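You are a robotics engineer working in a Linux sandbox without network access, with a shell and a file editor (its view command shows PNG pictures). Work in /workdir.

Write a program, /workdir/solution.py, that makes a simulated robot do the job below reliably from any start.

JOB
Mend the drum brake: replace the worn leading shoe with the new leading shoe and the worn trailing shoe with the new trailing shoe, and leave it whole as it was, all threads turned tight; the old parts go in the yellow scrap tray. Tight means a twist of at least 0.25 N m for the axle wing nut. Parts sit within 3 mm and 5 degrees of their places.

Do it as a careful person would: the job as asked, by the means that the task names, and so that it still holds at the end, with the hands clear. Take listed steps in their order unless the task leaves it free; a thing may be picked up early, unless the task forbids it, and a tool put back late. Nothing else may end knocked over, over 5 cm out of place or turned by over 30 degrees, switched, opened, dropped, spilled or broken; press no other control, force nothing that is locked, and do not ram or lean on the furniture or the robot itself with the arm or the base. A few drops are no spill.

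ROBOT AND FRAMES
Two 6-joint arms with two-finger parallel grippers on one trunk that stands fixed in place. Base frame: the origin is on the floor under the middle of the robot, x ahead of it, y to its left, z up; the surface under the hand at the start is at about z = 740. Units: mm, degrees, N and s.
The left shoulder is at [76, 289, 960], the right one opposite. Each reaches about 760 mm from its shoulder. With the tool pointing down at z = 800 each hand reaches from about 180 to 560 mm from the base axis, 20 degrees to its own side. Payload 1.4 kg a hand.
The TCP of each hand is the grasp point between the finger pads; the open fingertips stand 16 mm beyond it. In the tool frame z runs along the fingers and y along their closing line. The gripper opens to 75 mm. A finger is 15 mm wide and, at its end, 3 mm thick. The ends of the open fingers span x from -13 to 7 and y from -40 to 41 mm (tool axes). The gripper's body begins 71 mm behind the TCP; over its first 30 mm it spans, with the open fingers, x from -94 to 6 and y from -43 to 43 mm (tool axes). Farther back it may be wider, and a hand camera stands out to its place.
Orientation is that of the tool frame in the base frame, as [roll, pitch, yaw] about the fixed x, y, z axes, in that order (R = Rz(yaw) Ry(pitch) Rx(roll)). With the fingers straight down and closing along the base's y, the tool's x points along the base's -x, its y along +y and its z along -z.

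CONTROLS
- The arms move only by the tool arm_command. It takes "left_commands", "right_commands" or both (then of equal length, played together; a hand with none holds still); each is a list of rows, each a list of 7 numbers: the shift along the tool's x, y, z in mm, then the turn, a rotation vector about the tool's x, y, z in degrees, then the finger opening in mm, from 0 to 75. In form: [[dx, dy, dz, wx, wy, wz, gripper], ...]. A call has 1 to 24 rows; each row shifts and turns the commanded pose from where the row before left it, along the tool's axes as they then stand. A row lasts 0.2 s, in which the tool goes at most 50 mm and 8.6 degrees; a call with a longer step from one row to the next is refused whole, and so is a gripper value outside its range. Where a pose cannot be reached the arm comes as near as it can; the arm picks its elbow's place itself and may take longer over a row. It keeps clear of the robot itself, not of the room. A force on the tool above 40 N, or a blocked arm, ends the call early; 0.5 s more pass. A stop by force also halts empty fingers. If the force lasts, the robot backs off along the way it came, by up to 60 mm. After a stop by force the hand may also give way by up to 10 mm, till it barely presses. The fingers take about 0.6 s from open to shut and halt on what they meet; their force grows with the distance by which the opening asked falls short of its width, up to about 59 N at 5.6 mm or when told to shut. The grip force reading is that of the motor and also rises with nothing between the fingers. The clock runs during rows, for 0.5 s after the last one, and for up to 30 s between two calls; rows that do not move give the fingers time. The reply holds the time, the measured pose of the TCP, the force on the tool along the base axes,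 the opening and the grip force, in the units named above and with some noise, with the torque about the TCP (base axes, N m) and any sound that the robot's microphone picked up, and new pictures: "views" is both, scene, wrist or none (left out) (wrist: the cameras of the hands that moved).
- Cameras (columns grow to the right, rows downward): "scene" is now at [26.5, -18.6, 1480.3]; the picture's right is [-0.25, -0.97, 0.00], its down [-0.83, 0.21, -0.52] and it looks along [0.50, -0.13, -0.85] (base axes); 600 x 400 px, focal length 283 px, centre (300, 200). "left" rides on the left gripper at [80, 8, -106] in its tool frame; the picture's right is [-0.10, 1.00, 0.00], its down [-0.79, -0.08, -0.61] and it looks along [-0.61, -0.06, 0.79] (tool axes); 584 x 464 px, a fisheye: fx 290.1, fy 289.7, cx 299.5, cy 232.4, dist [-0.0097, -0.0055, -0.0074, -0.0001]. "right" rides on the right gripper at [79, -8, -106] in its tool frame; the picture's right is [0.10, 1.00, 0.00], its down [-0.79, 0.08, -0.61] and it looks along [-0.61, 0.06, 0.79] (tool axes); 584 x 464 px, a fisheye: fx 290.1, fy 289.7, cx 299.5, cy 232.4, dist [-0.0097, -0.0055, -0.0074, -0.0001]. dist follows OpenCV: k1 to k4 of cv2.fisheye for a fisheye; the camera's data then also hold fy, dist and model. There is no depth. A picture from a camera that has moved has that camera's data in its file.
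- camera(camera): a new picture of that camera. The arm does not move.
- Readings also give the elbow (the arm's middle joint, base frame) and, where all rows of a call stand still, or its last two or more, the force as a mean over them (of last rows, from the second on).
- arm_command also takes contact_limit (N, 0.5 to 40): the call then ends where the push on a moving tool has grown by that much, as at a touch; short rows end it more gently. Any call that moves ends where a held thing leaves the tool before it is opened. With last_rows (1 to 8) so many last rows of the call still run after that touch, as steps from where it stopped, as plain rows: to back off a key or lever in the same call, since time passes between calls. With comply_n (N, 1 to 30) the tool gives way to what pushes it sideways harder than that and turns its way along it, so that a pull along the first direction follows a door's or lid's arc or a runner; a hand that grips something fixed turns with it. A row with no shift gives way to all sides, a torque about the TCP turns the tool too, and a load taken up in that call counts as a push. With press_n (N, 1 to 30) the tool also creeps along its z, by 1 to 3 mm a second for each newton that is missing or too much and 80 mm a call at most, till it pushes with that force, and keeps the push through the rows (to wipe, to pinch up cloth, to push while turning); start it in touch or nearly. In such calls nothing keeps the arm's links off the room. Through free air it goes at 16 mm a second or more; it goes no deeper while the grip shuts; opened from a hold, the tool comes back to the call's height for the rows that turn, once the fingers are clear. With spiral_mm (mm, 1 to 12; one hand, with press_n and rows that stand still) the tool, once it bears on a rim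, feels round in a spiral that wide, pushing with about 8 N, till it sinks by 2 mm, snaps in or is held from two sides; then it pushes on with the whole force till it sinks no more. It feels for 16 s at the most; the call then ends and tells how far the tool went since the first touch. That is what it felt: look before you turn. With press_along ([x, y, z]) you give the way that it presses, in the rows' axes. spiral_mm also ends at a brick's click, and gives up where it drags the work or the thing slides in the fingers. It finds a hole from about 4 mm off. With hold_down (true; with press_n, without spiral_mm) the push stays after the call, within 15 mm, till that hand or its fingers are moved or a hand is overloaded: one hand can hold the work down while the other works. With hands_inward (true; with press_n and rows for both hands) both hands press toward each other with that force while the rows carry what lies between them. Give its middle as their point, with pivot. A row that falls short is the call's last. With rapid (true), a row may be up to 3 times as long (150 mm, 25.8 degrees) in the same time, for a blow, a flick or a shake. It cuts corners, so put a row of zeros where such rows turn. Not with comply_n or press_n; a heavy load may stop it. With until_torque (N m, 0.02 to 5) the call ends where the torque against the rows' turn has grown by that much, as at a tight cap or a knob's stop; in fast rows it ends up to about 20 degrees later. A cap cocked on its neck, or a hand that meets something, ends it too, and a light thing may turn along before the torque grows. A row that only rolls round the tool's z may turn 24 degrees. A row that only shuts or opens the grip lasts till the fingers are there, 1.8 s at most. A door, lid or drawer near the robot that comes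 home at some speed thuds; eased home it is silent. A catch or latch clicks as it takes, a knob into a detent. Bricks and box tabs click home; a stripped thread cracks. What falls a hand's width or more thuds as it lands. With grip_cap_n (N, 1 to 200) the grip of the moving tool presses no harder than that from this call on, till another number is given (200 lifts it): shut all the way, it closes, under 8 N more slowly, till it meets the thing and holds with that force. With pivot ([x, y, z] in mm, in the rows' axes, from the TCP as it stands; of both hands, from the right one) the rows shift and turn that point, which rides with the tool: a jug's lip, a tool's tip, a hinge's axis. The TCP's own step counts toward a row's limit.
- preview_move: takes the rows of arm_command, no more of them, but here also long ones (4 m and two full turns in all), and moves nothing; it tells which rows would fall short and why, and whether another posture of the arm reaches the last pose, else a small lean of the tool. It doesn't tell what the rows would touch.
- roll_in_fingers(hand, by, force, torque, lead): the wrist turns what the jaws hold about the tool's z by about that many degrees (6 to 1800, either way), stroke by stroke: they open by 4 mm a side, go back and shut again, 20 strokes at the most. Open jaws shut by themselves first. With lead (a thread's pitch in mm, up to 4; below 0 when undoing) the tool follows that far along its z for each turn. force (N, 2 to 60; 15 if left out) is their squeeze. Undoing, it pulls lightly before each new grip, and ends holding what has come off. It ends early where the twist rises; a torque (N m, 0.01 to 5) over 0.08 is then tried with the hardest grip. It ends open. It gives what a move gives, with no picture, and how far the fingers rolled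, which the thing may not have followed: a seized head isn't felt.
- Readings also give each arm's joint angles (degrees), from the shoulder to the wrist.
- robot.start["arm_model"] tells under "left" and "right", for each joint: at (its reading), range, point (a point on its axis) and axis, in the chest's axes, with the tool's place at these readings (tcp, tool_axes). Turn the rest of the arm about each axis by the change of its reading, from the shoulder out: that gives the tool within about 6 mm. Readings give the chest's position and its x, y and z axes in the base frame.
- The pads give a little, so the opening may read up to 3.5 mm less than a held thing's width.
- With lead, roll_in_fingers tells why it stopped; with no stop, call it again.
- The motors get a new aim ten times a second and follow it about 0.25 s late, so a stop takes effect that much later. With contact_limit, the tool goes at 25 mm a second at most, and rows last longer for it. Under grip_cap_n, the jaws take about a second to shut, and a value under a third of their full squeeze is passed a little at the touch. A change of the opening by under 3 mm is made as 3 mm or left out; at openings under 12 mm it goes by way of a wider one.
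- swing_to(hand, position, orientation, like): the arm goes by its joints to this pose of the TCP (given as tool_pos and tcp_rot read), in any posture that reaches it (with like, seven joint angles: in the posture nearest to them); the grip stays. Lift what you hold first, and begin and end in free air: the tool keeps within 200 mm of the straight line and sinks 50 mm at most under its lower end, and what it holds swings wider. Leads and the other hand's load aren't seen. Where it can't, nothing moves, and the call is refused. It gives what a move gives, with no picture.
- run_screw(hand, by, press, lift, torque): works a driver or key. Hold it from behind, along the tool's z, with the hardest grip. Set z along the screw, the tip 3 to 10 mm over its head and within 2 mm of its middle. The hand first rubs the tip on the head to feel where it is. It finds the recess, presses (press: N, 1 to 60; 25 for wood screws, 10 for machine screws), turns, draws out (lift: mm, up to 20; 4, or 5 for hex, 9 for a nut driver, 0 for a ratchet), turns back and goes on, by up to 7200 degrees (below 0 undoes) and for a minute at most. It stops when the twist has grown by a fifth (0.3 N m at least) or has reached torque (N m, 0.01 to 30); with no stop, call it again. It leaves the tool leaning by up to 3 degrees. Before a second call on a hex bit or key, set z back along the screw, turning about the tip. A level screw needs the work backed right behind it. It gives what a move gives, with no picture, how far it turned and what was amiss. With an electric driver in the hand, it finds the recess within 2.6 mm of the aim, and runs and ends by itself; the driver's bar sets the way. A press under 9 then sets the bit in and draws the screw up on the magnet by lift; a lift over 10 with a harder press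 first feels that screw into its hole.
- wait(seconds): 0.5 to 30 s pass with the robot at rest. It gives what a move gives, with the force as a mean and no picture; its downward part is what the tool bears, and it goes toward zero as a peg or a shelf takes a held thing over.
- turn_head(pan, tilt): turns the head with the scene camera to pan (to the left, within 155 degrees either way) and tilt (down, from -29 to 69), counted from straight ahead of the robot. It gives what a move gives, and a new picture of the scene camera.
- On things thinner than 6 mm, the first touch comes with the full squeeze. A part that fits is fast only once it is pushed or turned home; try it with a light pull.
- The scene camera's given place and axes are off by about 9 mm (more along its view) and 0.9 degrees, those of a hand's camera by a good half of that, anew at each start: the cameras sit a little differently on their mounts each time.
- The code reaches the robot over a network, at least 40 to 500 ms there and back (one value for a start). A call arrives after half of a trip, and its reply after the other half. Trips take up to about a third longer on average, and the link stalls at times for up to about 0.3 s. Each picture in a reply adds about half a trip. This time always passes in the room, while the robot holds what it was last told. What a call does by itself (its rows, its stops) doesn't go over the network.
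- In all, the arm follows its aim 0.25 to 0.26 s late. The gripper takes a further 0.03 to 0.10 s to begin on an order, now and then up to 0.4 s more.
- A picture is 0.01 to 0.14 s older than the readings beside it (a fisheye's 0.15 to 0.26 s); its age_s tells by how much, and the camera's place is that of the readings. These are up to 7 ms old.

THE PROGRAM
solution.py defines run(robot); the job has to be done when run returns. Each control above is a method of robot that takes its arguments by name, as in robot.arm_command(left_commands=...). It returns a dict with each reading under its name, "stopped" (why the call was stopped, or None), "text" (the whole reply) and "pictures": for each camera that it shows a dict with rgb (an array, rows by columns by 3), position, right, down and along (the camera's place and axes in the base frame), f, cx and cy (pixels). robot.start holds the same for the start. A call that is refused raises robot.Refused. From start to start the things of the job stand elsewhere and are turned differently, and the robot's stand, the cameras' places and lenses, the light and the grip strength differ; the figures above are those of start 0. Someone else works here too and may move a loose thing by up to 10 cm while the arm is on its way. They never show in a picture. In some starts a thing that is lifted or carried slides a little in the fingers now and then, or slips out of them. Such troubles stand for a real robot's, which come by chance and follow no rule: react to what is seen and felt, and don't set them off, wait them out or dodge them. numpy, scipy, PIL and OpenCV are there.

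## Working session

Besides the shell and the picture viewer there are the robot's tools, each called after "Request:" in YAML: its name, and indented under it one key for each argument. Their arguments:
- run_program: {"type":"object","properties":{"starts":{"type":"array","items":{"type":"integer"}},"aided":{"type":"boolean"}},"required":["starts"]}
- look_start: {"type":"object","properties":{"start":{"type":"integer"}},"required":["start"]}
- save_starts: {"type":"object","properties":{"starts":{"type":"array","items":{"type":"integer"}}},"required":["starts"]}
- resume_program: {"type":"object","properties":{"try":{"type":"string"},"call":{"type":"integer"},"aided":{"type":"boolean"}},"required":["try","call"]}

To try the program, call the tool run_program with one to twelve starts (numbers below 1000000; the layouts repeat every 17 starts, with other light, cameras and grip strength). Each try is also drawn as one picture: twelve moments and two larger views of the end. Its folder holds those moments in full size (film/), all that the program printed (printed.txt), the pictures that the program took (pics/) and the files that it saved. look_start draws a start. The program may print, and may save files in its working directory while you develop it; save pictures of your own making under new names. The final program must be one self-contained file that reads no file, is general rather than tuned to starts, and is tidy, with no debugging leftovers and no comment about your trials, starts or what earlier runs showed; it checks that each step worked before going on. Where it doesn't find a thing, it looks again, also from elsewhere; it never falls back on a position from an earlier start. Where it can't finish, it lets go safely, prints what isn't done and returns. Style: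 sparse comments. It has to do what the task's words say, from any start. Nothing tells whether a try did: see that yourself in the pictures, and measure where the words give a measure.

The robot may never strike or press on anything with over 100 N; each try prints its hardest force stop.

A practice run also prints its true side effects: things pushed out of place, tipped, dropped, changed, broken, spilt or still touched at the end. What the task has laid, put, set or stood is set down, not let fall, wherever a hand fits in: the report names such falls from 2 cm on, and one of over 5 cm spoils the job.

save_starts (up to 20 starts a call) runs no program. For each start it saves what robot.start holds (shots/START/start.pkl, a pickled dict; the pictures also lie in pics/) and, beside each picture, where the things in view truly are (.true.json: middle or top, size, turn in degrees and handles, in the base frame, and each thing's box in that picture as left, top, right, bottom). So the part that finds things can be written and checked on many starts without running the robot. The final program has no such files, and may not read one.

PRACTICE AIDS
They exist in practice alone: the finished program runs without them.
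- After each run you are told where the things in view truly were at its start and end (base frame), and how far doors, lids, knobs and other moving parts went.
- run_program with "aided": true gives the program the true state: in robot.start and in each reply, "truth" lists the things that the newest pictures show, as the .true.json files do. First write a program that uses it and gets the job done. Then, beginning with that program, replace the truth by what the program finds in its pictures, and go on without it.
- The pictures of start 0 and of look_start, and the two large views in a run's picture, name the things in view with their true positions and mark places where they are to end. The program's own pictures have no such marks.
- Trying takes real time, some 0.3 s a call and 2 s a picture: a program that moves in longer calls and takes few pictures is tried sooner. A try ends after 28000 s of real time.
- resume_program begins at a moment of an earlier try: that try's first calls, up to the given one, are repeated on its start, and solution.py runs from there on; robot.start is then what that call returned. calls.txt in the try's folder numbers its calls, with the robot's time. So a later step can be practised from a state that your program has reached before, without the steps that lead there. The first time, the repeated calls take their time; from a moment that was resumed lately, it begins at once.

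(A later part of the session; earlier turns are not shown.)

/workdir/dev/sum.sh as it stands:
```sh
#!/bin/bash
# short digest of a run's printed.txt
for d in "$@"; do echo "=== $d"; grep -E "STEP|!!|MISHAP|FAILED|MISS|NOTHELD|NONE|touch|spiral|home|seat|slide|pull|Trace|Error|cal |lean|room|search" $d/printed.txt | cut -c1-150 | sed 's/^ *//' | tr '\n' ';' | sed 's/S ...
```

```bash
cd /workdir; dev/sum.sh runs/027_start102 runs/027_start104 runs/027_start105 | cut -c1-1500
```

```text
=== runs/027_start102

STEP 0 find the things @0 t 0;search brake [501. -33.6 729.6 0. 1. -1.6] 16s @3;search tray [ 494.2 -318.5 738.6 1.2 2.8 -26.7] 2s @3;search board [547. 235.9 741.5 -0.4 -0.5 -0.1] 2s @3;cal right 0.88 [ 82.5 -10. -107.7] @6;cal right 0.89 [ 82.5 -10.5 -107.8] @9;cal left 0.91 [ 72.6 9.5 -102.3] @13;cal left 0.91 [ 72.7 9.6 -102. ] @16;search new leading shoe [477.7 168.1 755.2 0.2 -0.5 -0.7] 23s @19;search new trailing shoe [478.4 198.6 755. 0.4 -0.8 -1.1] 25s @22;room 28.83 [319 -30] @22;room 25.24 [ 363 -160] @22;room 26.8 [ 353 -270] @22;
STEP 1 take off the nut @22 t 53;lean 20 @23;pull 0.75 @150;pull 8.91 @160;
STEP 2 take off the drum @174 t 374;lean 20 @174;
STEP 3 take out the spring @199 t 417;lean 20 @199;
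STEP 4 scrap the worn leading shoe @227 t 464;lean 20 @227;
STEP 5 fit the new leading shoe @260 t 517;lean 22 @261;!! call 272 arm_command {'stopped': 'stopped in row 11 (left hand): the held thing left the tool; the commanded pose is now the measured one'};MISHAP stopped in row 11 (left hand): the held thing left the tool; the commanded pose is now the measured one @272;53 l NOTHELD new leading shoe sup 0.31 sh 0.92 d [ 0.1 4.5 -5.7 19.2 32.6 1.7] at [478.6 167.6 44.5] [ 0.2 -0.5 -0.5] @274;search new leading shoe [468.4 178.9 755.2 0.2 0.1 -1.2] 9s @278;lean 22 @278;slide [ 0.5 0.6 -3. 2.2 0.2 2.2] @296;touch -11.63 @307;home -0.45 @309;seat [ 0.2 -0.1 45.2 0.2 -0.1 -0.4] @315;
STEP 6 scrap the worn trailing shoe @315 t 615;lean 20 @316;
STEP 7 fit the new trailing shoe @349 t 673;lean 20 @350;slide [-2.6 -0.1 -2.3 -1. 3.2 2.1] @371;touch -14.28 @386;home 1.88 @388;seat [-0. -0.1 45.7 -0.8 -0.3 -0.1] @394;
STEP 8 refit the spring @394 t 748;lean 20 @395;slide [-1. 0.2 2.1 -0.1 -2.4 -0. ] @414;touch 1.43 @424;spiral 1.23 @425;spiral -2.43 @426;home 5.26 @428;seat [-0.5 -0.1 50.3 -0.5 -0.7 -0.9] @433;
STEP 9 refit the drum @433 t 822;lean 20 @433;slide [ 1.3 -0.1 0.5 -0.4 0.5 -0.4] @452;touch -10.82 @461;home -1.77 @464;seat [-0. -0.1 37. -0. 0. 0.1] @469;
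STEP 10 put on the nut @469 t 882;lean 20 @469;slide [ 0.8 -0.4 -2.1 -0.2 -0.7 0.1] @490;touch -1.64 @501;spiral -1.23 @502;spiral -9.82 @503;home -1.6 @505;seat [ 0. 0.3 105.7 2.4 0.1 -117.1] @510;
STEP 11 tighten the nut @510 t 953;lean 20 @510;!! call 660 arm_command {'stopped': 'stopped in row 6 (right hand): the torque grew by the amount asked; the commanded pose is now the measured one';
STEP 12 take the hands away @677 t 1350;
   39 r held spring sup 0.61 sh 0.85 d [-1.5  1.5  0.3  0.5  1.   0.3] at [494.2 -33.5  71. ] [-0.1  2.1 -1. ] @217
   53 l NOTHELD new leading shoe sup 0.31 sh 0.92 d [ 0.1  4.5 -5.7 19.2 32.6  1.7] at [478.6 167.6  44.5] [ 0.2 -0.5 -0.5] @274
   89 r held spring sup 0.63 sh 0.89 d [-1.  -0.3  1.2  0.2 -0.1 -1. ] at [493.4 -34.2 165.7] [ 0.5 -0.1 -2.7] @411
   93 r held spring sup 0.60 sh 0.79 d [-0.5 -0.1  0.5 -0.2  0.6 -0.5] at [495.5 -36.4  61.1] [-0.4  0.3 -2.6] @420
   100 r held drum sup 0.63 sh 0.89 d [ 0.4  0.2  0.1  0.3 -0.7 -0.2] at [496.  -34.6 136.4] [ 0.7 -1.3 -2.2] @449
   132 r meas nut sup 0.62 sh 1.00 d [-0.   0.2 -0.  -0.3 -0.5  0.3] @598
   136 r meas nut sup 0.65 sh 0.93 d [ 0.  -0.1  0.1  0.5  0.4  1.9] @633
76/-91/46.8/0.03 75/-89/17.8/0.04 76/-90/47.0/0.08 76/-90/17.8/0.05 78/-93/47.0/0.0 74/-88/17.8/0.03 77/-91/46.8/0.09 76/-20/17.8/-0.04 56/-3/17.8/0.23 52/-4/17.8/0.19 48/-4/17.5/0.15 44/-4/17.5/0.29 41/-3/17.2/0.23 37/-3/17.2/0.35 34/-3/17.5/0.35 31/-3/17.5/0.4 29/-2/17.5/0.39 26/-2/17.5/0.4 24/-3/17.5/0.39 21/-3/17.8/0.34 19/-3/18.0/0.38 16/-2/18.0/0.53 
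 brake back plate [492.0, -31.0, 798.0] yaw -92.0 tilt 0 [740.0, 856.0]; new leading shoe [491.0, -57.0, 785.0] yaw -91.0 tilt 0 [776.0, 794.0]; new trailing shoe [493.0, -4.0, 785.0] yaw 88.0 tilt 180 [776.0, 794.0]; brake drum [492.0, -31.0, 807.0] yaw -91.0 tilt 0 [777.0, 837.0]; axle wing nut [492.0, -31.0, 849.0] yaw 45.0 tilt 0 [837.0, 861.0]; red horseshoe spring [496.0, -31.0, 785.0] yaw -92.0 tilt 0 [780.0, 791.0]; worn leading shoe [467.0, -353.0, 753.0] yaw -117.0 tilt 0 [744.0, 762.0]; worn trailing shoe [507.0, -282.0, 753.0] yaw 63.0 tilt 180 [744.0, 762.0];
=== runs/027_start104

STEP 0 find the things @0 t 0;search brake [542. 56.3 729.9 0. 0.3 2.5] 15s @3;search tray [ 499.4 -249.9 737.2 -0.7 2.6 -12.3] 8s @3;search board [552.4 338.9 743.1 -0.5 -0.3 -1.4] 7s @3;cal right 0.85 [ 80.3 -14.4 -106.8] @6;cal right 0.86 [ 80.1 -14.7 -107. ] @9;cal left 0.81 [ 80.2 13.8 -103.5] @13;cal left 0.82 [ 80.3 14.3 -103.2] @16;search new leading shoe [476.1 286. 754.7 -0.7 -0.5 -2.2] 22s @19;search new trailing shoe [477.6 316.9 754.2 0.3 -0.6 -2.6] 25s @22;room 32.96 [349 70] @22;room 25.43 [283 -90] @22;room 18.98 [333 190] @22;
STEP 1 take off the nut @22 t 61;lean 20 @22;pull 0.78 @154;pull 7.71 @164;
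STEP 2 take off the drum @177 t 425;lean 20 @177;
STEP 3 take out the spring @201 t 474;lean 20 @201;
STEP 4 scrap the worn leading shoe @224 t 520;lean 26 @225;
STEP 5 fit the new leading shoe @254 t 581;lean 20 @255;slide [-2.3 0.7 -2.8 0.4 -0.6 -1.6] @279;touch -5.99 @292;home -0.77 @294;seat [ 0.3 -0. 45.1 0.2 -0.1 -0.2] @300;
STEP 6 scrap the worn trailing shoe @300 t 669;lean 32 @301;
STEP 7 fit the new trailing shoe @334 t 737;lean 20 @335;72 l MISS new trailing shoe sup 0.07 sh 0.89 d [ 0.1 0.3 -0.1 -0. -0. -0. ] at [475.5 316. 15.4] [ 0.2 -0.3 -1.7] @341;search new trailing shoe [489.4 229.2 754.2 -0. -0.4 3. ] 10s @344;slide [-2.6 -0.2 -1.7 0.3 -0.7 2.2] @367;touch -8.09 @374;home -0.44 @376;seat [-0.1 0. 45.3 -0.2 -0.2 0.3] @382;
STEP 8 refit the spring @382 t 838;lean 20 @382;slide [-0.9 -0.2 3.8 -0.4 -1.4 0.6] @403;touch 0.87 @414;spiral 0.87 @415;spiral -0.7 @416;touch -0.06 @432;spiral -2.0 @433;spiral -2.13 @434;touch -0.12 @444;spiral -1.57 @445;spiral -1.14 @446;MISHAP the spring does not go in @446;lean 20 @448;slide [-0.8 -0.1 3.8 -0.3 -1.1 0.3] @454;touch 0.15 @466;spiral -1.13 @467;spiral -1.66 @468;touch 0.42 @475;spiral -0.58 @476;spiral -1.34 @477;touch 0.53 @483;spiral -0.98 @484;spiral -0.82 @485;MISHAP the spring does not go in @485;lean 20 @487;slide [-0.8 -0.1 4.4 -1. -1.5 0.8] @494;touch 0.42 @508;spiral -0.63 @509;spiral -0.96 @510;touch 0.43 @519;spiral -0.41 @520;spiral -0.42 @521;touch -0.22 @533;spiral -0.11 @534;spiral -0.33 @535;MISHAP the spring does not go in @535;lean 20 @537;slide [-0.5 -0.2 4.3 -1.6 -1.2 0.4] @543;touch 0.37 @555;spiral -0.35 @556;spiral -0.43 @557;touch -0.11 @567;spiral 0.1 @568;spiral 0.39 @569;touch 0.4 @578;spiral -0.0 @579;spiral -0.06 @580;MISHAP the spring does not go in @580;lean 20 @582;slide [-0.3 -0.2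 4.6 -2. -1.4 0.2] @590;touch -0.01 @597;spiral -0.2 @598;spiral -0.55 @599;touch -0.26 @614;spiral 0.25 @615;spiral -0.2 @616;touch 0.14 @623;spiral 0.23 @624;spiral -0.22 @625;MISHAP the spring does not go in @625;lean 20 @627;slide [-0.4 -0.1 4.6 -1.7 -1.5 0.5] @633;touch -0.5 @649;spiral -0.51 @650;spiral -0.83 @651;touch -0.05 @662;spiral -0.04 @663;spiral -0.07 @664;touch -0.01 @674;spiral 0.01 @675;spiral -0.13 @676;MISHAP the spring does
   72 l MISS new trailing shoe sup 0.07 sh 0.89 d [ 0.1  0.3 -0.1 -0.  -0.  -0. ] at [475.5 316.   15.4] [ 0.2 -0.3 -1.7] @341
   98 l held spring sup 0.58 sh 0.89 d [ 0.  -0.1 -0.2 -0.5 -1.6 -0.2] at [526.6  66.8  56. ] [-0.6 -1.1  1.9] @448
   99 l held spring sup 0.61 sh 0.88 d [ 0.   0.1 -0.2 -1.2 -0.8 -0.9] at [529.1  66.8 171.4] [-1.  -1.5  1.7] @451
   107 l held spring sup 0.62 sh 0.79 d [ 0.1 -0.  -0.1 -0.2  0.1 -0.1] at [528.6  66.1  61.6] [0.1 0.3 2.2] @480
   109 l held spring sup 0.62 sh 0.88 d [ 0.1 -0.1 -0.   0.1 -0.8 -0.5] at [527.4  66.3  56.4] [ 0.1 -0.4  1.6] @487
   110 l held spring sup 0.61 sh 0.88 d [ 0.5 -0.1 -0.   0.1  0.7 -1.3] at [529.6  65.8 169. ] [-0.8 -1.1  2. ] @490
   116 l held spring sup 0.63 sh 0.80 d [-0.   0.  -0.   0.2  0.5  0.3] at [529.   65.2  62.5] [0.1 0.4 2.5] @515
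   120 l held spring sup 0.63 sh 0.89 d [-0.5  0.1 -0.   0.4 -1.2  1. ] at [526.9  65.7  56.9] [ 0.1 -0.7  2.7] @537
   121 l held spring sup 0.63 sh 0.88 d [ 0.1  0.  -0.3 -0.7 -0.7 -0.8] at [529.8  65.7 170.2] [-0.5 -1.1  1.7] @540
   125 l held spring sup 0.62 sh 0.79 d [-0.4  0.1  0.5 -0.   0.7  0.5] at [527.   66.   60.2] [0.  0.7 2.6] @552
   131 l held spring sup 0.59 sh 0.88 d [-0.1 -0.  -0.   0.6 -0.6  0.6] at [526.8  65.5  57.3] [ 0.6 -0.6  2.9] @582
   132 l held spring sup 0.62 sh 0.88 d [ 0.3 -0.1 -0.2 -0.3  0.2 -1.3] at [528.4  65.  171.4] [-0.5 -0.5  1. ] @585
   136 l held spring sup 0.65 sh 0.80 d [-0.3  0.1  0.4  0.2  0.2  0.5] at [528.5  65.4  62.7] [ 0.2 -0.1  2.9] @594
   138 l held spring sup 0.64 sh 0.79 d [ 0.  -0.  -0.1 -0.4  0.1 -0.6] at [529.7  65.2  62.1] [-0.1 -0.2  1.9] @605
   140 l held spring sup 0.65 sh 0.79 d [-0.2  0.1 -0.2 -0.2 -0.1  0.9] at [528.7  64.9  60.2] [-0.2 -0.1  3.2] @620
   142 l held spring sup 0.63 sh 0.88 d [-0.2 -0.   0.1 -0.2 -0.9 -0.5] at [528.3  65.6  57.1] [-0.4 -0.6  1.8] @627
   147 l held spring sup 0.62 sh 0.81 d [-0.3  0.   0.3 -0.3  0.5 -0.3] at [528.9  65.7  61.9] [-0.4  0.1  1.8] @640
   149 l held spring sup 0.64 sh 0.81 d [-0.1  0.1  0.1 -0.1 -0.3  0.1] at [528.1  65.8  61.9] [-0.  -0.1  2.2] @657
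   151 l held spring sup 0.61 sh 0.80 d [-0.  -0.   0.   0.4  0.4  0.5] at [528.3  65.7  61. ] [0.4 0.3 2.7] @668
   152 l see brake sup 0.65 sh 0.89 d [-0.   0.  -0.1 -0.   0.  -0.1] at [529.   65.3  -0.4] [ 0.  -0.1  2.2] @668
-71/90/46.7/-0.02 -72/91/17.8/-0.09 -71/90/46.9/0.0 -71/90/17.8/-0.06 -71/90/46.8/-0.07 -71/90/17.8/-0.06 -71/90/46.9/-0.04 -73/92/17.9/-0.02 -71/90/46.9/-0.01 -71/90/17.8/-0.04 -70/89/46.9/-0.03 -71/90/17.8/-0.03 -71/90/46.9/-0.03 -72/91/17.9/-0.07 -72/90/46.9/-0.07 -72/91/17.8/-0.03 -71/90/46.9/-0.07 -72/90/17.8/-0.06 -71/90/46.9/0.03 -71/90/17.8/-0.08 -71/90/46.9/0.03 -71/90/17.9/-0.02 
 brake back plate [531.0, 68.0, 798.0] yaw -88.0 tilt 0 [740.0, 856.0]; new leading shoe [532.0, 41.0, 785.0] yaw -87.0 tilt 0 [776.0, 794.0]; new trailing shoe [529.0, 95.0, 785.0] yaw 92.0 tilt 180 [776.0, 794.0]; brake drum [351.0, 71.0, 770.0] yaw -100.0 tilt 0 [740.0, 800.0]; axle wing nut [337.0, 194.0, 752.0] yaw -23.0 tilt 0 [740.0, 764.0]; red horseshoe spring [287.0, -88.0, 742.0] yaw -150.0 tilt 12 [732.0, 752.0]; worn leading shoe [484.0, -280.0, 753.0] yaw -101.0 tilt 0 [744.0, 762.0]; worn trailing shoe [501.0, -201.0, 753.0] yaw 79.0 tilt 180 [744.0, 762.0];
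=== runs/027_start105

STEP 0 find the things @0 t 0;search brake [494.3 -89.7 732.1 -0.7 2.7 -2.1] 14s @3;search tray [ 421.1 -320.5 740.4 -0.9 3.9 -15.3] 6s @3;search board [543. 227.7 724.6 -1.6 -0.8 -1.6] 8s @3;cal right 0.94 [ 82.1 -0.9 -104.8] @6;cal right 0.96 [ 82.3 -1. -104.7] @9;cal left 0.97 [ 76.6 6.1 -107.4] @13;cal left 0.95 [ 76.5 6. -107.3] @16;search new leading shoe [470.7 168.2 756.1 0.2 -0.1 -1.5] 20s @19;search new trailing shoe [472.2 197.9 755.3 0.5 -0.7 -1.3] 19s @22;room 27.81 [319 -80] @22;room 19.33 [273 110] @22;room 8.07 [ 323 -190] @22;
STEP 1 take off the nut @22 t 58;lean 20 @23;pull 0.89 @148;pull 8.42 @158;
STEP 2 take off the drum @171 t 388;lean 20 @171;
STEP 3 take out the spring @194 t 430;lean 20 @194;
STEP 4 scrap the worn leading shoe @216 t 472;lean 20 @216;
STEP 5 fit the new leading shoe @244 t 521;lean 28 @245;slide [ 0.2 0.4 -3.6 1.2 0.4 1.2] @268;touch -10.36 @278;home -0.7 @280;seat [ 0.1 0.2 45.4 0.3 0.1 -0.2] @286;
STEP 6 scrap the worn trailing shoe @286 t 595;lean 20 @287;
STEP 7 fit the new trailing shoe @318 t 653;lean 24 @319;slide [-3.4 -0.4 -2. -0.2 -0.8 2.3] @341;touch -10.61 @350;home 0.03 @352;seat [-0.5 0.2 46.1 -0.6 0.1 -0.3] @358;
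STEP 8 refit the spring @358 t 725;lean 20 @359;slide [-2.2 -0.1 2.1 0.1 -2.3 -0.8] @381;touch 1.07 @389;spiral 1.2 @390;spiral 1.29 @391;touch 0.85 @409;spiral 0.95 @410;spiral 1.01 @411;touch 1.4 @423;spiral 1.34 @424;spiral 1.07 @425;MISHAP the spring does not go in @425;lean 20 @427;slide [-2.2 0. 2.3 0.4 -2.3 -0.8] @433;touch 0.93 @444;spiral 1.1 @445;spiral 0.91 @446;touch 0.73 @453;spiral 1.08 @454;spiral 0.98 @455;touch -0.77 @464;spiral -2.78 @465;home 4.86 @467;seat [-0.8 -0.3 50.8 0.1 -0.2 0.5] @472;
STEP 9 refit the drum @472 t 964;lean 20 @472;slide [-0.7 -0.2 -1.4 -0.1 0.1 -0.2] @494;touch -4.2 @501;home -1.86 @504;seat [-0.1 0. 37. -0.1 0.2 0.1] @509;
STEP 10 put on the nut @509 t 1028;lean 20 @509;slide [-0.9 0.1 -1.6 0.2 -1.2 0.2] @527;touch -4.97 @537;home -0.97 @539;seat [ 0.2 0.2 105.6 0.3 -0.2 57.9] @544;
STEP 11 tighten the nut @544 t 1086;lean 20 @544;!! call 680 arm_command {'stopped': 'stopped in row 5 (right hand): the torque grew by the amount asked; the commanded pose is now the measured one';
STEP 12 take the hands away @696 t 1478;
   10 r meas nut sup 0.65 sh 0.95 d [  0.3   0.2  -0.4   0.2   0.3 -88.9] @31
   39 r held spring sup 0.65 sh 0.85 d [-0.7  0.8  1.4  0.  -0.3 -0.4] at [495.1 -84.6  68.3] [-0.2  0.1 -2.1] @206
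   85 r held spring sup 0.64 sh 0.90 d [-0.3 -0.1  0.1  2.3  2.4  1.8] at [498.3 -84.  164.4] [2.3 2.  0.6] @378
   87 r held spring sup 0.65 sh 0.83 d [-0.5 -0.2  0.1 -0.8  0.4 -2. ] at [496.1 -87.5  71.5] [-0.9  0.6 -3.6] @381
   89 r held spring sup 0.61 sh 0.82 d [-0.1 -0.   0.3 -0.2  0.6  0.5] at [497.  -85.9  61.4] [-0.2  0.7 -1. ] @386
   91 r held spring sup 0.61 sh 0.82 d [-0.1 -0.   0.   0.1 -0.4 -0.4] at [497.1 -85.9  61.7] [ 0.3 -0.2 -1.5] @400
   93 r held spring sup 0.60 sh 0.82 d [-0.1 -0.   0.1 -0.   0.4  0.1] at [496.9 -86.7  62.1] [-0.1  0.6 -1.7] @416
   95 r held spring sup 0.56 sh 0.90 d [-0.2  0.1  0.2  0.5  0.1  0.6] at [499.7 -84.6  58.9] [ 0.6 -0.1 -1. ] @427
   96 r held spring sup 0.62 sh 0.90 d [ 0.4 -0.  -0.2  0.7 -0.4  0.5] at [497.2 -86.8 162.6] [ 0.5  0.1 -0.9] @430
   98 r held spring sup 0.63 sh 0.82 d [-0.3 -0.2 -0.3 -0.8 -0.9 -1.9] at [498.  -85.8  72.8] [-0.5 -0.7 -2.9] @433
   100 r held spring sup 0.61 sh 0.81 d [-0.1  0.1  0.4 -0.1  1.2  0.8] at [497.3 -85.5  62.5] [-0.2  1.2 -0.7] @438
   102 r held spring sup 0.61 sh 0.81 d [-0.1 -0.   0.1  0.1  0.2 -0.2] at [498.1 -86.5  60.9] [-0.   0.2 -2. ] @450
   104 r held spring sup 0.61 sh 0.82 d [-0.2 -0.   0.2 -0.1 -0.3 -0.1] at [497.6 -85.9  62.3] [ 0.  -0.4 -1.8] @460
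   135 r meas nut sup 0.62 sh 1.00 d [-0.   0.2  0.4 -0.3  0.2  0.8] @566
   143 r meas nut sup 0.62 sh 1.00 d [-0.1  0.2 -0.1  0.2 -0.5 -0. ] @627
   147 r meas nut sup 0.58 sh 0.92 d [ 0.  -0.1 -0.2  0.2 -0.2  1.1] @659
70/-90/17.8/0.03 71/-90/47.0/0.09 70/-89/17.8/0.04 70/-90/46.7/-0.01 70/-90/17.8/-0.01 72/-92/46.7/0.03 69/-89/17.8/0.05 72/-92/46.7/0.07 70/-18/17.8/0.0 51/-4/17.8/0.19 47/-5/17.4/0.05 43/-4/17.4/0.08 38/-4/17.3/0.2 34/-3/17.3/0.25 31/-3/17.4/0.31 28/-3/17.4/0.33 25/-3/17.4/0.35 22/-3/17.6/0.33 19/-3/17.8/0.27 15/-3/17.8/0.32 12/-3/17.8/0.37 10/-2/17.8/0.53 
 brake back plate [506.0, -80.0, 798.0] yaw -91.0 tilt 0 [740.0, 856.0]; new leading shoe [505.0, -107.0, 785.0] yaw -90.0 tilt 0 [776.0, 794.0]; new trailing shoe [506.0, -53.0, 785.0] yaw 88.0 tilt 180 [776.0, 794.0]; brake drum [506.0, -80.0, 807.0] yaw -91.0 tilt 0 [777.0, 837.0]; axle wing nut [506.0, -80.0, 849.0] yaw 40.0 tilt 0 [837.0, 861.0]; red horseshoe spring [509.0, -80.0, 785.0] yaw -90.0 tilt 0 [780.0, 791.0]; worn leading shoe [423.0, -355.0, 753.0] yaw -104.0 tilt 0 [744.0, 762.0]; worn trailing shoe [444.0, -275.0, 753.0] yaw 76.0 tilt 180 [744.0, 762.0];
```

```bash
cd /workdir && dev/sum.sh runs/027_start107 runs/027_start109 runs/027_start111 | cut -c1-1500
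```

```text
=== runs/027_start107

STEP 0 find the things @0 t 0;search brake [478.9 48.5 724. -1. 1.5 5.5] 16s @3;search tray [ 524.3 -219.6 732.8 -1.8 3.2 12. ] 2s @3;search board [525.1 342.3 729.3 -1.9 1. 0.6] 2s @3;cal right 0.97 [ 81.6 -6.8 -109.2] @6;cal right 0.91 [ 81.7 -6.8 -109.3] @9;cal left 0.92 [ 84.4 9.9 -110. ] @13;cal left 0.94 [ 84.4 10.1 -109.9] @16;search new leading shoe [475.4 285.1 754.6 -0.2 -0.3 0.3] 18s @19;search new trailing shoe [475.3 316.4 755.6 -0. -0.2 -0.1] 25s @22;room 25.61 [309 50] @22;room 19.71 [333 180] @22;room 14.36 [ 263 -130] @22;
STEP 1 take off the nut @22 t 58;lean 20 @22;pull 0.63 @146;pull 9.51 @156;
STEP 2 take off the drum @169 t 398;lean 20 @169;
STEP 3 take out the spring @195 t 448;lean 20 @195;
STEP 4 scrap the worn leading shoe @219 t 495;lean 20 @220;
STEP 5 fit the new leading shoe @251 t 554;lean 20 @252;slide [-1.7 0.5 -2.1 0. -0.4 -2.3] @273;touch -7.17 @281;home -0.35 @283;seat [ 0.3 -0. 45. 0. -0.1 -0.2] @289;
STEP 6 scrap the worn trailing shoe @289 t 625;lean 24 @290;
STEP 7 fit the new trailing shoe @317 t 680;lean 20 @318;slide [-1.5 -0.3 -2.1 -0.5 -0.6 0.8] @337;touch -5.43 @349;home 0.09 @351;seat [-0. 0. 45.5 -0.3 -0.3 0. ] @357;
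STEP 8 refit the spring @357 t 756;lean 20 @357;slide [ 0.5 -0.1 1.4 0.1 -1.8 -0.7] @379;touch 1.18 @391;spiral -2.84 @392;home 4.88 @394;seat [-0.3 -0.3 50.1 0.1 -0.6 0.6] @399;
STEP 9 refit the drum @399 t 835;lean 20 @399;slide [-1.3 0.1 0.2 0.3 0.1 0.3] @419;touch -6.71 @426;home -1.07 @429;seat [ 0.1 -0. 37. -0. -0.1 -0. ] @434;
STEP 10 put on the nut @434 t 903;lean 20 @434;slide [ 0.8 1.2 0.9 -2.7 1.2 0.2] @458;touch -1.22 @470;spiral -1.12 @471;spiral -1.63 @472;touch -1.69 @482;spiral -1.75 @483;spiral -1.67 @484;touch -5.07 @502;home 4.01 @504;seat None @509;search nut [411.9 71.6 740. 5. -1.7 -91.9] 3s @512;MISHAP the nut is not seated @512;lean 20 @513;120 l MISS nut sup 0.56 sh 1.01 d [ 3.1 0.6 1.4 0.2 -0.4 -0.1] at [414.6 66.4 0. ] [ -0. -0. -90.1] @516;search nut [417.3 61.1 734.2 -1.4 2.8 -91.6] 3s @519;122 l MISS nut sup 0.57 sh 1.01 d [ 0.6 -0.9 0.5 -0.2 -0.2 -0.3] at [415.1 62.3 -0. ] [ 0. -0. -88.5] @522;search nut [416.9 61.9 737.5 2.3 -1. -88.1] 2s @525;MISHAP the left hand is held up @535;lean 20 @536;MISHAP the left hand is held up @537;lean 20 @538;MISHAP the left hand is held up @539;lean 20 @540;MISHAP the left hand is held up @541;lean 20 @542;MISHAP the left hand is held up @543;FAILED 10 put on the nut Trouble(Mishap('the left hand is held up')) @543;
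   85 l held spring sup 0.59 sh 0.90 d [-0.2  0.2  0.6 -0.2 -0.4  0.3] at [485.1  58.2 162.6] [-0.7 -0.3  4.6] @374
   118 l meas nut sup 0.37 sh 0.98 d [ 0.1  2.2 -1.1 -7.6 -1.1 10.6] @509
   120 l MISS nut sup 0.56 sh 1.01 d [ 3.1  0.6  1.4  0.2 -0.4 -0.1] at [414.6  66.4   0. ] [ -0.   -0.  -90.1] @516
   121 l see nut sup 0.65 sh 1.00 d [-1.3 -2.4 -0.3 -0.   0.   3.2] at [415.1  62.3  -0. ] [  0.   -0.  -88.5] @519
   122 l MISS nut sup 0.57 sh 1.01 d [ 0.6 -0.9  0.5 -0.2 -0.2 -0.3] at [415.1  62.3  -0. ] [  0.   -0.  -88.5] @522
   124 l see nut sup 0.62 sh 1.00 d [-1.3  3.7 -2.3  0.4  0.7  1. ] at [416.9  60.7  -0.1] [  0.   -0.  -87.1] @528
-74/89/46.8/0.01 -75/91/17.8/-0.04 -74/90/46.9/-0.02 -74/90/17.8/-0.03 -74/90/46.8/-0.06 -74/90/17.8/-0.03 -74/90/46.9/-0.05 -73/89/17.8/-0.01 -74/90/46.8/-0.03 -75/91/17.8/-0.05 -76/92/46.9/-0.02 -74/90/17.8/-0.07 -74/90/46.8/-0.03 -74/90/17.8/-0.04 -74/90/46.8/-0.02 -75/90/17.8/-0.04 -75/90/46.8/-0.09 -75/91/17.8/-0.07 -74/89/46.8/-0.04 -76/91/17.8/-0.05 -75/91/46.9/0.03 -74/90/17.8/0.02 
 brake back plate [492.0, 64.0, 798.0] yaw -85.0 tilt 0 [740.0, 856.0]; new leading shoe [494.0, 37.0, 785.0] yaw -84.0 tilt 0 [776.0, 794.0]; new trailing shoe [489.0, 90.0, 785.0] yaw 95.0 tilt 180 [776.0, 794.0]; brake drum [493.0, 64.0, 807.0] yaw -84.0 tilt 0 [777.0, 837.0]; axle wing nut [402.0, 65.0, 749.0] yaw 121.0 tilt 90 [734.0, 765.0]; red horseshoe spring [496.0, 64.0, 785.0] yaw -84.0 tilt 0 [780.0, 791.0]; worn leading shoe [541.0, -245.0, 753.0] yaw -78.0 tilt 0 [744.0, 762.0]; worn trailing shoe [527.0, -164.0, 753.0] yaw 101.0 tilt 180 [744.0, 762.0];
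=== runs/027_start109

STEP 0 find the things @0 t 0;search brake [523. -87.8 736.9 0.3 -0.1 -12.5] 15s @3;search tray [ 502.3 -314.2 735.3 -0.8 0.3 -0.3] 8s @3;search board [548.1 211.8 753.9 -0.5 0. 1.4] 7s @3;cal right 0.89 [ 84.6 -8.3 -108.1] @6;cal right 0.89 [ 84.7 -8.8 -107.9] @9;cal left 1.0 [ 71.2 1.4 -95.4] @13;cal left 0.99 [ 71.1 1.6 -95.5] @16;search new leading shoe [486.5 145. 754.7 0.1 -0.5 1.6] 23s @19;search new trailing shoe [486.5 176.6 755.1 0.8 -0.4 1.4] 28s @22;room 26.57 [349 -40] @22;room 28.13 [ 343 -180] @22;room 27.3 [283 100] @22;
STEP 1 take off the nut @22 t 55;lean 20 @23;pull 0.63 @141;pull 0.34 @153;pull 6.67 @165;
STEP 2 take off the drum @178 t 378;lean 20 @178;
STEP 3 take out the spring @201 t 417;lean 20 @201;!! call 220 arm_command {'stopped': 'stopped in row 4 (right hand): the held thing left the tool; the commanded pose is now the measured one', 'hear;MISHAP stopped in row 4 (right hand): the held thing left the tool; the commanded pose is now the measured one @220;40 r NOTHELD spring sup 0.07 sh 0.88 d [ -5.2 -4. -3.4 8.4 -4.7 -10.4] at [ 340.9 -179.5 85.3] [-2.6 12.8 23.5] @222;search spring [ 343.4 -194. 744. 11.9 4.6 -159.2] 3s @226;
STEP 4 scrap the worn leading shoe @226 t 457;lean 20 @226;
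STEP 5 fit the new leading shoe @255 t 505;lean 32 @256;52 l MISS new leading shoe sup 0.17 sh 0.91 d [ 1.2 -3.7 4.4 0.4 0.1 -0.1] at [486.8 144.2 14.8] [ 0.1 -0.4 1.7] @262;search new leading shoe NONE 10s @265;search new leading shoe NONE 9s @268;search new leading shoe [545.3 147.4 751.5 0.2 -0.5 4.1] 7s @271;slide [-3.9 0.4 -2.7 1. -0.8 -0.2] @290;touch -9.0 @303;home -0.17 @305;seat [ 0.2 0. 45.2 0.2 -0.1 -0.1] @311;
STEP 6 scrap the worn trailing shoe @311 t 618;lean 20 @312;
STEP 7 fit the new trailing shoe @339 t 666;lean 28 @340;slide [-2.8 -0.3 -1.9 -1.2 -0.3 0.9] @364;touch -9.09 @375;home -1.05 @377;seat [ 0.1 -0.1 45.1 -0.3 -0. 0.1] @383;
STEP 8 refit the spring @383 t 738;lean 20 @384;MISHAP the spring is out of reach @384;lean 20 @385;MISHAP the spring is out of reach @385;lean 20 @386;MISHAP the spring is out of reach @386;lean 20 @387;MISHAP the spring is out of reach @387;lean 20 @388;MISHAP the spring is out of reach @388;lean 20 @389;MISHAP the spring is out of reach @389;FAILED 8 refit the spring Trouble(Mishap('the spring is out of reach')) @389;
   40 r NOTHELD spring sup 0.07 sh 0.88 d [ -5.2  -4.   -3.4   8.4  -4.7 -10.4] at [ 340.9 -179.5   85.3] [-2.6 12.8 23.5] @222
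   52 l MISS new leading shoe sup 0.17 sh 0.91 d [ 1.2 -3.7  4.4  0.4  0.1 -0.1] at [486.8 144.2  14.8] [ 0.1 -0.4  1.7] @262
-19/90/46.9/0.0 -20/91/17.7/-0.08 -19/90/46.9/0.0 -19/90/17.7/0.01 -18/90/46.9/-0.02 -19/90/17.7/-0.03 -19/90/46.9/-0.03 -21/92/17.7/-0.06 -19/90/46.7/-0.01 -19/90/17.7/-0.06 -18/88/46.7/0.0 -19/90/17.7/-0.05 -19/90/46.9/-0.08 -21/92/17.7/-0.05 -19/90/46.7/0.01 -19/90/17.7/-0.04 -17/87/46.9/-0.04 -20/90/17.7/-0.06 -19/90/46.9/-0.05 -21/91/17.7/-0.02 -20/91/46.7/0.0 -19/90/17.7/-0.02 
 brake back plate [512.0, -91.0, 798.0] yaw -103.0 tilt 0 [740.0, 856.0]; new leading shoe [482.0, 114.0, 758.0] yaw -89.0 tilt 0 [749.0, 767.0]; new trailing shoe [480.0, 196.0, 758.0] yaw 91.0 tilt 180 [749.0, 767.0]; brake drum [341.0, -45.0, 770.0] yaw -86.0 tilt 0 [740.0, 800.0]; axle wing nut [278.0, 93.0, 752.0] yaw 61.0 tilt 0 [740.0, 764.0]; red horseshoe spring [338.0, -183.0, 895.0] yaw -68.0 tilt 13 [884.0, 905.0]; worn leading shoe [483.0, -360.0, 907.0] yaw -91.0 tilt 1 [898.0, 917.0]; worn trailing shoe [517.0, -66.0, 785.0] yaw 77.0 tilt 180 [776.0, 794.0];
=== runs/027_start111

STEP 0 find the things @0 t 0;search brake [522.2 37.7 750.7 0.8 -0.5 2.4] 15s @3;search tray [ 555.2 -263.5 737. 0.8 -2. 23.6] 7s @3;search board [546.9 312.9 767.5 0.9 -1.1 -0.4] 7s @3;cal right 0.84 [ 84.2 -16.9 -111.9] @6;cal right 0.86 [ 84.4 -17.1 -111.8] @9;cal left 0.87 [ 87.3 9. -114.4] @13;cal left 0.85 [ 87.2 9.2 -114.5] @16;search new leading shoe [477.9 231. 754.5 -0. -0.6 1.2] 21s @19;search new trailing shoe [477.7 261.7 754.6 1. -0.8 0.9] 21s @22;room 25.17 [349 -30] @22;room 28.91 [333 110] @22;room 16.2 [343 210] @22;
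STEP 1 take off the nut @22 t 56;lean 22 @22;pull -0.1 @160;pull 0.1 @184;MISHAP the left hand is held up @193;lean 22 @194;pull 9.8 @214;
STEP 2 take off the drum @227 t 491;lean 22 @227;
STEP 3 take out the spring @252 t 535;lean 20 @252;
STEP 4 scrap the worn leading shoe @274 t 574;lean 20 @275;
STEP 5 fit the new leading shoe @309 t 633;lean 20 @310;slide [-1.5 0.5 -2.7 0.8 -0.4 -2.1] @328;touch -4.46 @344;home -0.66 @346;seat [ 0.5 -0.3 44.9 0.5 0.1 -0.5] @352;
STEP 6 scrap the worn trailing shoe @352 t 706;lean 22 @353;
STEP 7 fit the new trailing shoe @382 t 760;lean 20 @383;slide [-1.8 -0.3 -2.4 -0.3 -0.7 1.1] @404;touch -4.59 @415;home 0.0 @417;seat [ 0.1 0.1 45.3 -0. -0.3 0.4] @423;
STEP 8 refit the spring @423 t 831;lean 20 @423;slide [-0.5 -0.2 0.8 -0.3 -2.1 -0.8] @443;touch 1.15 @452;spiral 0.95 @453;spiral 1.13 @454;touch 1.24 @461;spiral 1.24 @462;spiral -2.71 @463;home 5.72 @465;seat [-0.4 -0.1 50.1 0.1 -0.4 -0. ] @470;
STEP 9 refit the drum @470 t 922;lean 22 @470;slide [-0.5 0.3 -0.2 0. 0.2 0.2] @491;touch -6.92 @499;home -2.21 @502;seat [-0.3 0.1 37.2 0. 0.1 -0.2] @507;
STEP 10 put on the nut @507 t 986;lean 22 @507;slide [ 1.5 0.4 -0.2 -1.1 0.1 2.4] @528;touch -0.22 @536;spiral -8.74 @537;home 0.4 @539;seat [ -0.4 0.4 107.1 -1.4 -2.3 173.1] @544;
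STEP 11 tighten the nut @544 t 1049;lean 22 @544;!! call 673 arm_command {'stopped': 'stopped in row 7 (left hand): the torque grew by the amount asked; the commanded pose is now the measured one'};
STEP 12 take the hands away @691 t 1433;
   45 l held spring sup 0.65 sh 0.86 d [-1.4 -0.1  0.2 -0.   1.6 -1. ] at [518.4  23.8  66. ] [0.3 2.  2.2] @264
   132 l meas nut sup 0.65 sh 1.00 d [ 0.1  0.2  0.1 -0.5  0.8  0.9] @595
   136 l meas nut sup 0.63 sh 1.00 d [ 0.   0.   0.1  0.2 -0.4  1.9] @625
   142 l meas nut sup 0.56 sh 0.94 d [ 0.   0.1  0.2  0.2 -0.1 -0.2] @664
16/-93/17.7/0.06 13/-90/46.8/0.03 14/-90/17.7/0.03 13/-90/46.8/0.01 13/-90/17.7/0.02 13/-89/46.8/0.03 17/-23/17.7/-0.04 -6/-3/17.7/0.21 -10/-4/17.7/0.22 -13/-4/17.7/0.15 -17/-4/17.4/0.06 -22/-4/17.4/0.1 -26/-3/17.4/0.31 -29/-3/17.4/0.33 -33/-3/17.4/0.37 -35/-3/17.4/0.39 -38/-3/17.7/0.32 -41/-4/17.7/0.28 -45/-3/18.0/0.27 -48/-3/17.7/0.39 -51/-3/17.7/0.45 -53/-2/17.7/0.51 
 brake back plate [514.0, 13.0, 798.0] yaw -88.0 tilt 0 [740.0, 856.0]; new leading shoe [515.0, -14.0, 785.0] yaw -87.0 tilt 0 [776.0, 794.0]; new trailing shoe [513.0, 39.0, 785.0] yaw 92.0 tilt 180 [776.0, 794.0]; brake drum [514.0, 13.0, 807.0] yaw -68.0 tilt 0 [777.0, 837.0]; axle wing nut [514.0, 13.0, 849.0] yaw -23.0 tilt 0 [837.0, 861.0]; red horseshoe spring [517.0, 13.0, 785.0] yaw -87.0 tilt 0 [780.0, 791.0]; worn leading shoe [556.0, -321.0, 753.0] yaw -65.0 tilt 0 [744.0, 762.0]; worn trailing shoe [523.0, -246.0, 753.0] yaw 114.0 tilt 180 [744.0, 762.0];
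```

```bash
cd /workdir && sed -n '/STEP 8/,/@487/p' runs/027_start104/printed.txt | cut -c1-150; cat dev/mont.py; ls runs/027_start104/pics | sed -n 60,130p | tr '\n' ' '
```

```text
STEP 8 refit the spring @382 t 838
    lean 20 @382
   85 l see spring sup 1.00 sh 1.00 d [-1.5  1.3  0.6  0.   0.1 -0. ] at [281.6 -88.7   7.4] [  5.7  11.1 -59.8] @385
   86 l see spring sup 0.95 sh 1.00 d [ 0.6  0.6 -0.4 -0.   0.3 -0. ] at [281.8 -88.7   7.3] [  5.8  11.2 -59.8] @388
   87 l held spring sup 0.90 sh 0.88 d [-0.1 -0.9  0.1  0.7  0.3  0.9] at [279.3 -88.   23.5] [  7.   11.8 -59.1] @395
    width 64.3 @395
   88 l held spring sup 0.69 sh 0.89 d [-1.2  0.5  0.5  0.8  0.9  0.7] at [526.8  64.5 163.8] [0.8 1.1 2.6] @398
   89 l see brake sup 0.86 sh 1.00 d [ 0.7  1.6 -0.2  0.1 -0.1  0.2] at [528.7  65.6  -0.4] [ 0.1 -0.1  2.2] @398
   90 l held spring sup 0.77 sh 0.79 d [-0.1  0.1  0.  -1.9  0.6 -1.3] at [528.   65.4  68.7] [-1.6  0.7  1. ] @403
   91 l see brake sup 0.83 sh 0.91 d [-0.1 -0.1  0.5 -0.1  0.  -0. ] at [528.7  65.6  -0.4] [ 0.1 -0.1  2.2] @403
    slide [-0.9 -0.2  3.8 -0.4 -1.4  0.6] @403
   92 l held spring sup 0.72 sh 0.79 d [-0.2  0.1  0.  -0.4 -0.4  0.1] at [529.1  66.   62. ] [-0.3 -0.5  2.3] @410
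   93 l see brake sup 0.82 sh 0.90 d [-0.9 -1.1 -0.1 -0.   0.  -0.1] at [528.7  65.6  -0.3] [ 0.1 -0.1  2.2] @410
    touch 0.87 @414
    spiral 0.87 @415
    spiral -0.7 @416
   94 l held spring sup 0.69 sh 0.82 d [-0.  -0.   0.2  0.5  0.4  0.3] at [528.2  65.4  60.6] [0.5 0.2 2.5] @424
   95 l see brake sup 0.80 sh 0.89 d [ 0.3 -0.5  0.6 -0.1 -0.1 -0.1] at [528.7  65.6  -0.4] [ 0.1 -0.1  2.2] @424
    touch -0.06 @432
    spiral -2.0 @433
    spiral -2.13 @434
   96 l held spring sup 0.67 sh 0.80 d [ 0.1 -0.1  0.1  0.3  0.5 -0.3] at [529.   66.2  62.3] [0.5 0.4 1.9] @438
   97 l see brake sup 0.76 sh 0.90 d [-0.5  0.4 -0.1  0.1 -0.1  0. ] at [528.7  65.6  -0.4] [ 0.1 -0.1  2.2] @438
    touch -0.12 @444
    spiral -1.57 @445
    spiral -1.14 @446
    MISHAP the spring does not go in @446
   98 l held spring sup 0.58 sh 0.89 d [ 0.  -0.1 -0.2 -0.5 -1.6 -0.2] at [526.6  66.8  56. ] [-0.6 -1.1  1.9] @448
    lean 20 @448
   99 l held spring sup 0.61 sh 0.88 d [ 0.   0.1 -0.2 -1.2 -0.8 -0.9] at [529.1  66.8 171.4] [-1.  -1.5  1.7] @451
   100 l see brake sup 0.85 sh 0.96 d [-0.2  0.5 -0.6  0.  -0.1  0.1] at [528.7  65.6  -0.4] [ 0.1 -0.1  2.2] @451
   101 l held spring sup 0.73 sh 0.80 d [ 0.3 -0.1  0.1  1.3  1.3  0.5] at [529.5  65.6  73.8] [1.1 1.2 2.8] @454
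   102 l see brake sup 0.81 sh 0.93 d [ 0.2 -0.8  0.2 -0.1 -0.1 -0.2] at [528.8  65.5  -0.4] [ 0.1 -0.1  2.2] @454
    slide [-0.8 -0.1  3.8 -0.3 -1.1  0.3] @454
   103 l held spring sup 0.71 sh 0.80 d [-0.5  0.2  0.2 -0.4  0.1  0.9] at [527.8  66.1  61.1] [-0.3  0.   3.2] @460
   104 l see brake sup 0.77 sh 0.89 d [ 0.8  0.6  0.4 -0.   0.   0.1] at [528.8  65.6  -0.4] [ 0.1 -0.1  2.2] @460
    touch 0.15 @466
    spiral -1.13 @467
    spiral -1.66 @468
   105 l held spring sup 0.68 sh 0.79 d [-0.1 -0.   0.4 -0.7 -0.2 -0.5] at [528.9  65.6  60.1] [-0.6  0.   1.6] @471
   106 l see brake sup 0.77 sh 0.89 d [-0.2 -0.1  0.1  0.1  0.  -0. ] at [528.8  65.6  -0.4] [ 0.1 -0.1  2.2] @471
    touch 0.42 @475
    spiral -0.58 @476
    spiral -1.34 @477
   107 l held spring sup 0.62 sh 0.79 d [ 0.1 -0.  -0.1 -0.2  0.1 -0.1] at [528.6  66.1  61.6] [0.1 0.3 2.2] @480
   108 l see brake sup 0.75 sh 0.89 d [-0.4  0.1  0.2  0.1  0.1  0. ] at [528.8  65.5  -0.4] [ 0.1 -0.1  2.2] @480
    touch 0.53 @483
    spiral -0.98 @484
    spiral -0.82 @485
    MISHAP the spring does not go in @485
   109 l held spring sup 0.62 sh 0.88 d [ 0.1 -0.1 -0.   0.1 -0.8 -0.5] at [527.4  66.3  56.4] [ 0.1 -0.4  1.6] @487
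import sys, cv2, numpy as np
# mont.py out cols scale rot files...
out, cols, sc, rot = sys.argv[1], int(sys.argv[2]), float(sys.argv[3]), int(sys.argv[4])
ims=[]
for f in sys.argv[5:]:
    crop=None
    if '@' in f: f,crop=f.split('@'); crop=[int(x) for x in crop.split(',')]
    im=cv2.imread(f)
    if crop: im=im[crop[1]:crop[3],crop[0]:crop[2]]
    if rot: im=im[::-1,::-1]
    im=cv2.resize(im,None,fx=sc,fy=sc,interpolation=cv2.INTER_CUBIC if sc>1 else cv2.INTER_AREA)
    cv2.putText(im,'/'.join(f.split('/')[-3::2])[-28:],(4,14),0,0.45,(0,255,255),1)
    ims.append(im)
H=max(i.shape[0] for i in ims);W=max(i.shape[1] for i in ims)
ims=[cv2.copyMakeBorder(i,0,H-i.shape[0],0,W-i.shape[1],0) for i in ims]
while len(ims)%cols: ims.append(ims[0]*0)
cv2.imwrite(out,np.vstack([np.hstack(ims[i:i+cols]) for i in range(0,len(ims),cols)]))
238_left.png 242_left.json 242_left.png 245_left.json 245_left.png 252_left.json 252_left.png 257_left.json 257_left.png 263_left.json 263_left.png 268_right.json 268_right.png 271_right.json 271_right.png 279_right.json 279_right.png 282_right.json 282_right.png 286_right.json 286_right.png 289_right.json 289_right.png 295_right.json 295_right.png 300_left.json 300_left.png 303_left.json 303_left.png 314_left.json 314_left.png 318_left.json 318_left.png 322_left.json 322_left.png 326_left.json 326_left.png 344_left.json 344_left.png 348_right.json 348_right.png 355_right.json 355_right.png 364_right.json 364_right.png 367_right.json 367_right.png 370_right.json 370_right.png 373_right.json 373_right.png 380_right.json 380_right.png 384_left.json 384_left.png 387_left.json 387_left.png 390_left.json 390_left.png 394_left.json 394_left.png 397_left.json 397_left.png 407_left.json 407_left.png 410_left.json 410_left.png 414_left.json 414_left.png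 418_left.json 418_left.png 
```

```bash
cd /workdir && python3 dev/mont.py /tmp/a.png 3 0.9 0 runs/027_start104/ov0{87,92,93,94,95,98}.jpg; ls runs/027_start104/pics | grep png | sed -n 60,100p | tr '\n' ' '
```

```text
394_left.png 397_left.png 407_left.png 410_left.png 414_left.png 418_left.png 430_left.png 433_left.png 436_left.png 444_left.png 447_left.png 452_left.png 459_left.png 474_left.png 489_left.png 499_left.png 502_left.png 505_left.png 511_left.png 523_left.png 532_left.png 540_left.png 543_left.png 547_left.png 552_left.png 569_left.png 580_left.png 592_left.png 595_left.png 598_left.png 607_left.png 617_left.png 631_left.png 638_left.png 641_left.png 646_left.png 651_left.png 662_left.png 677_left.png 685_left.png 688_left.png 
```

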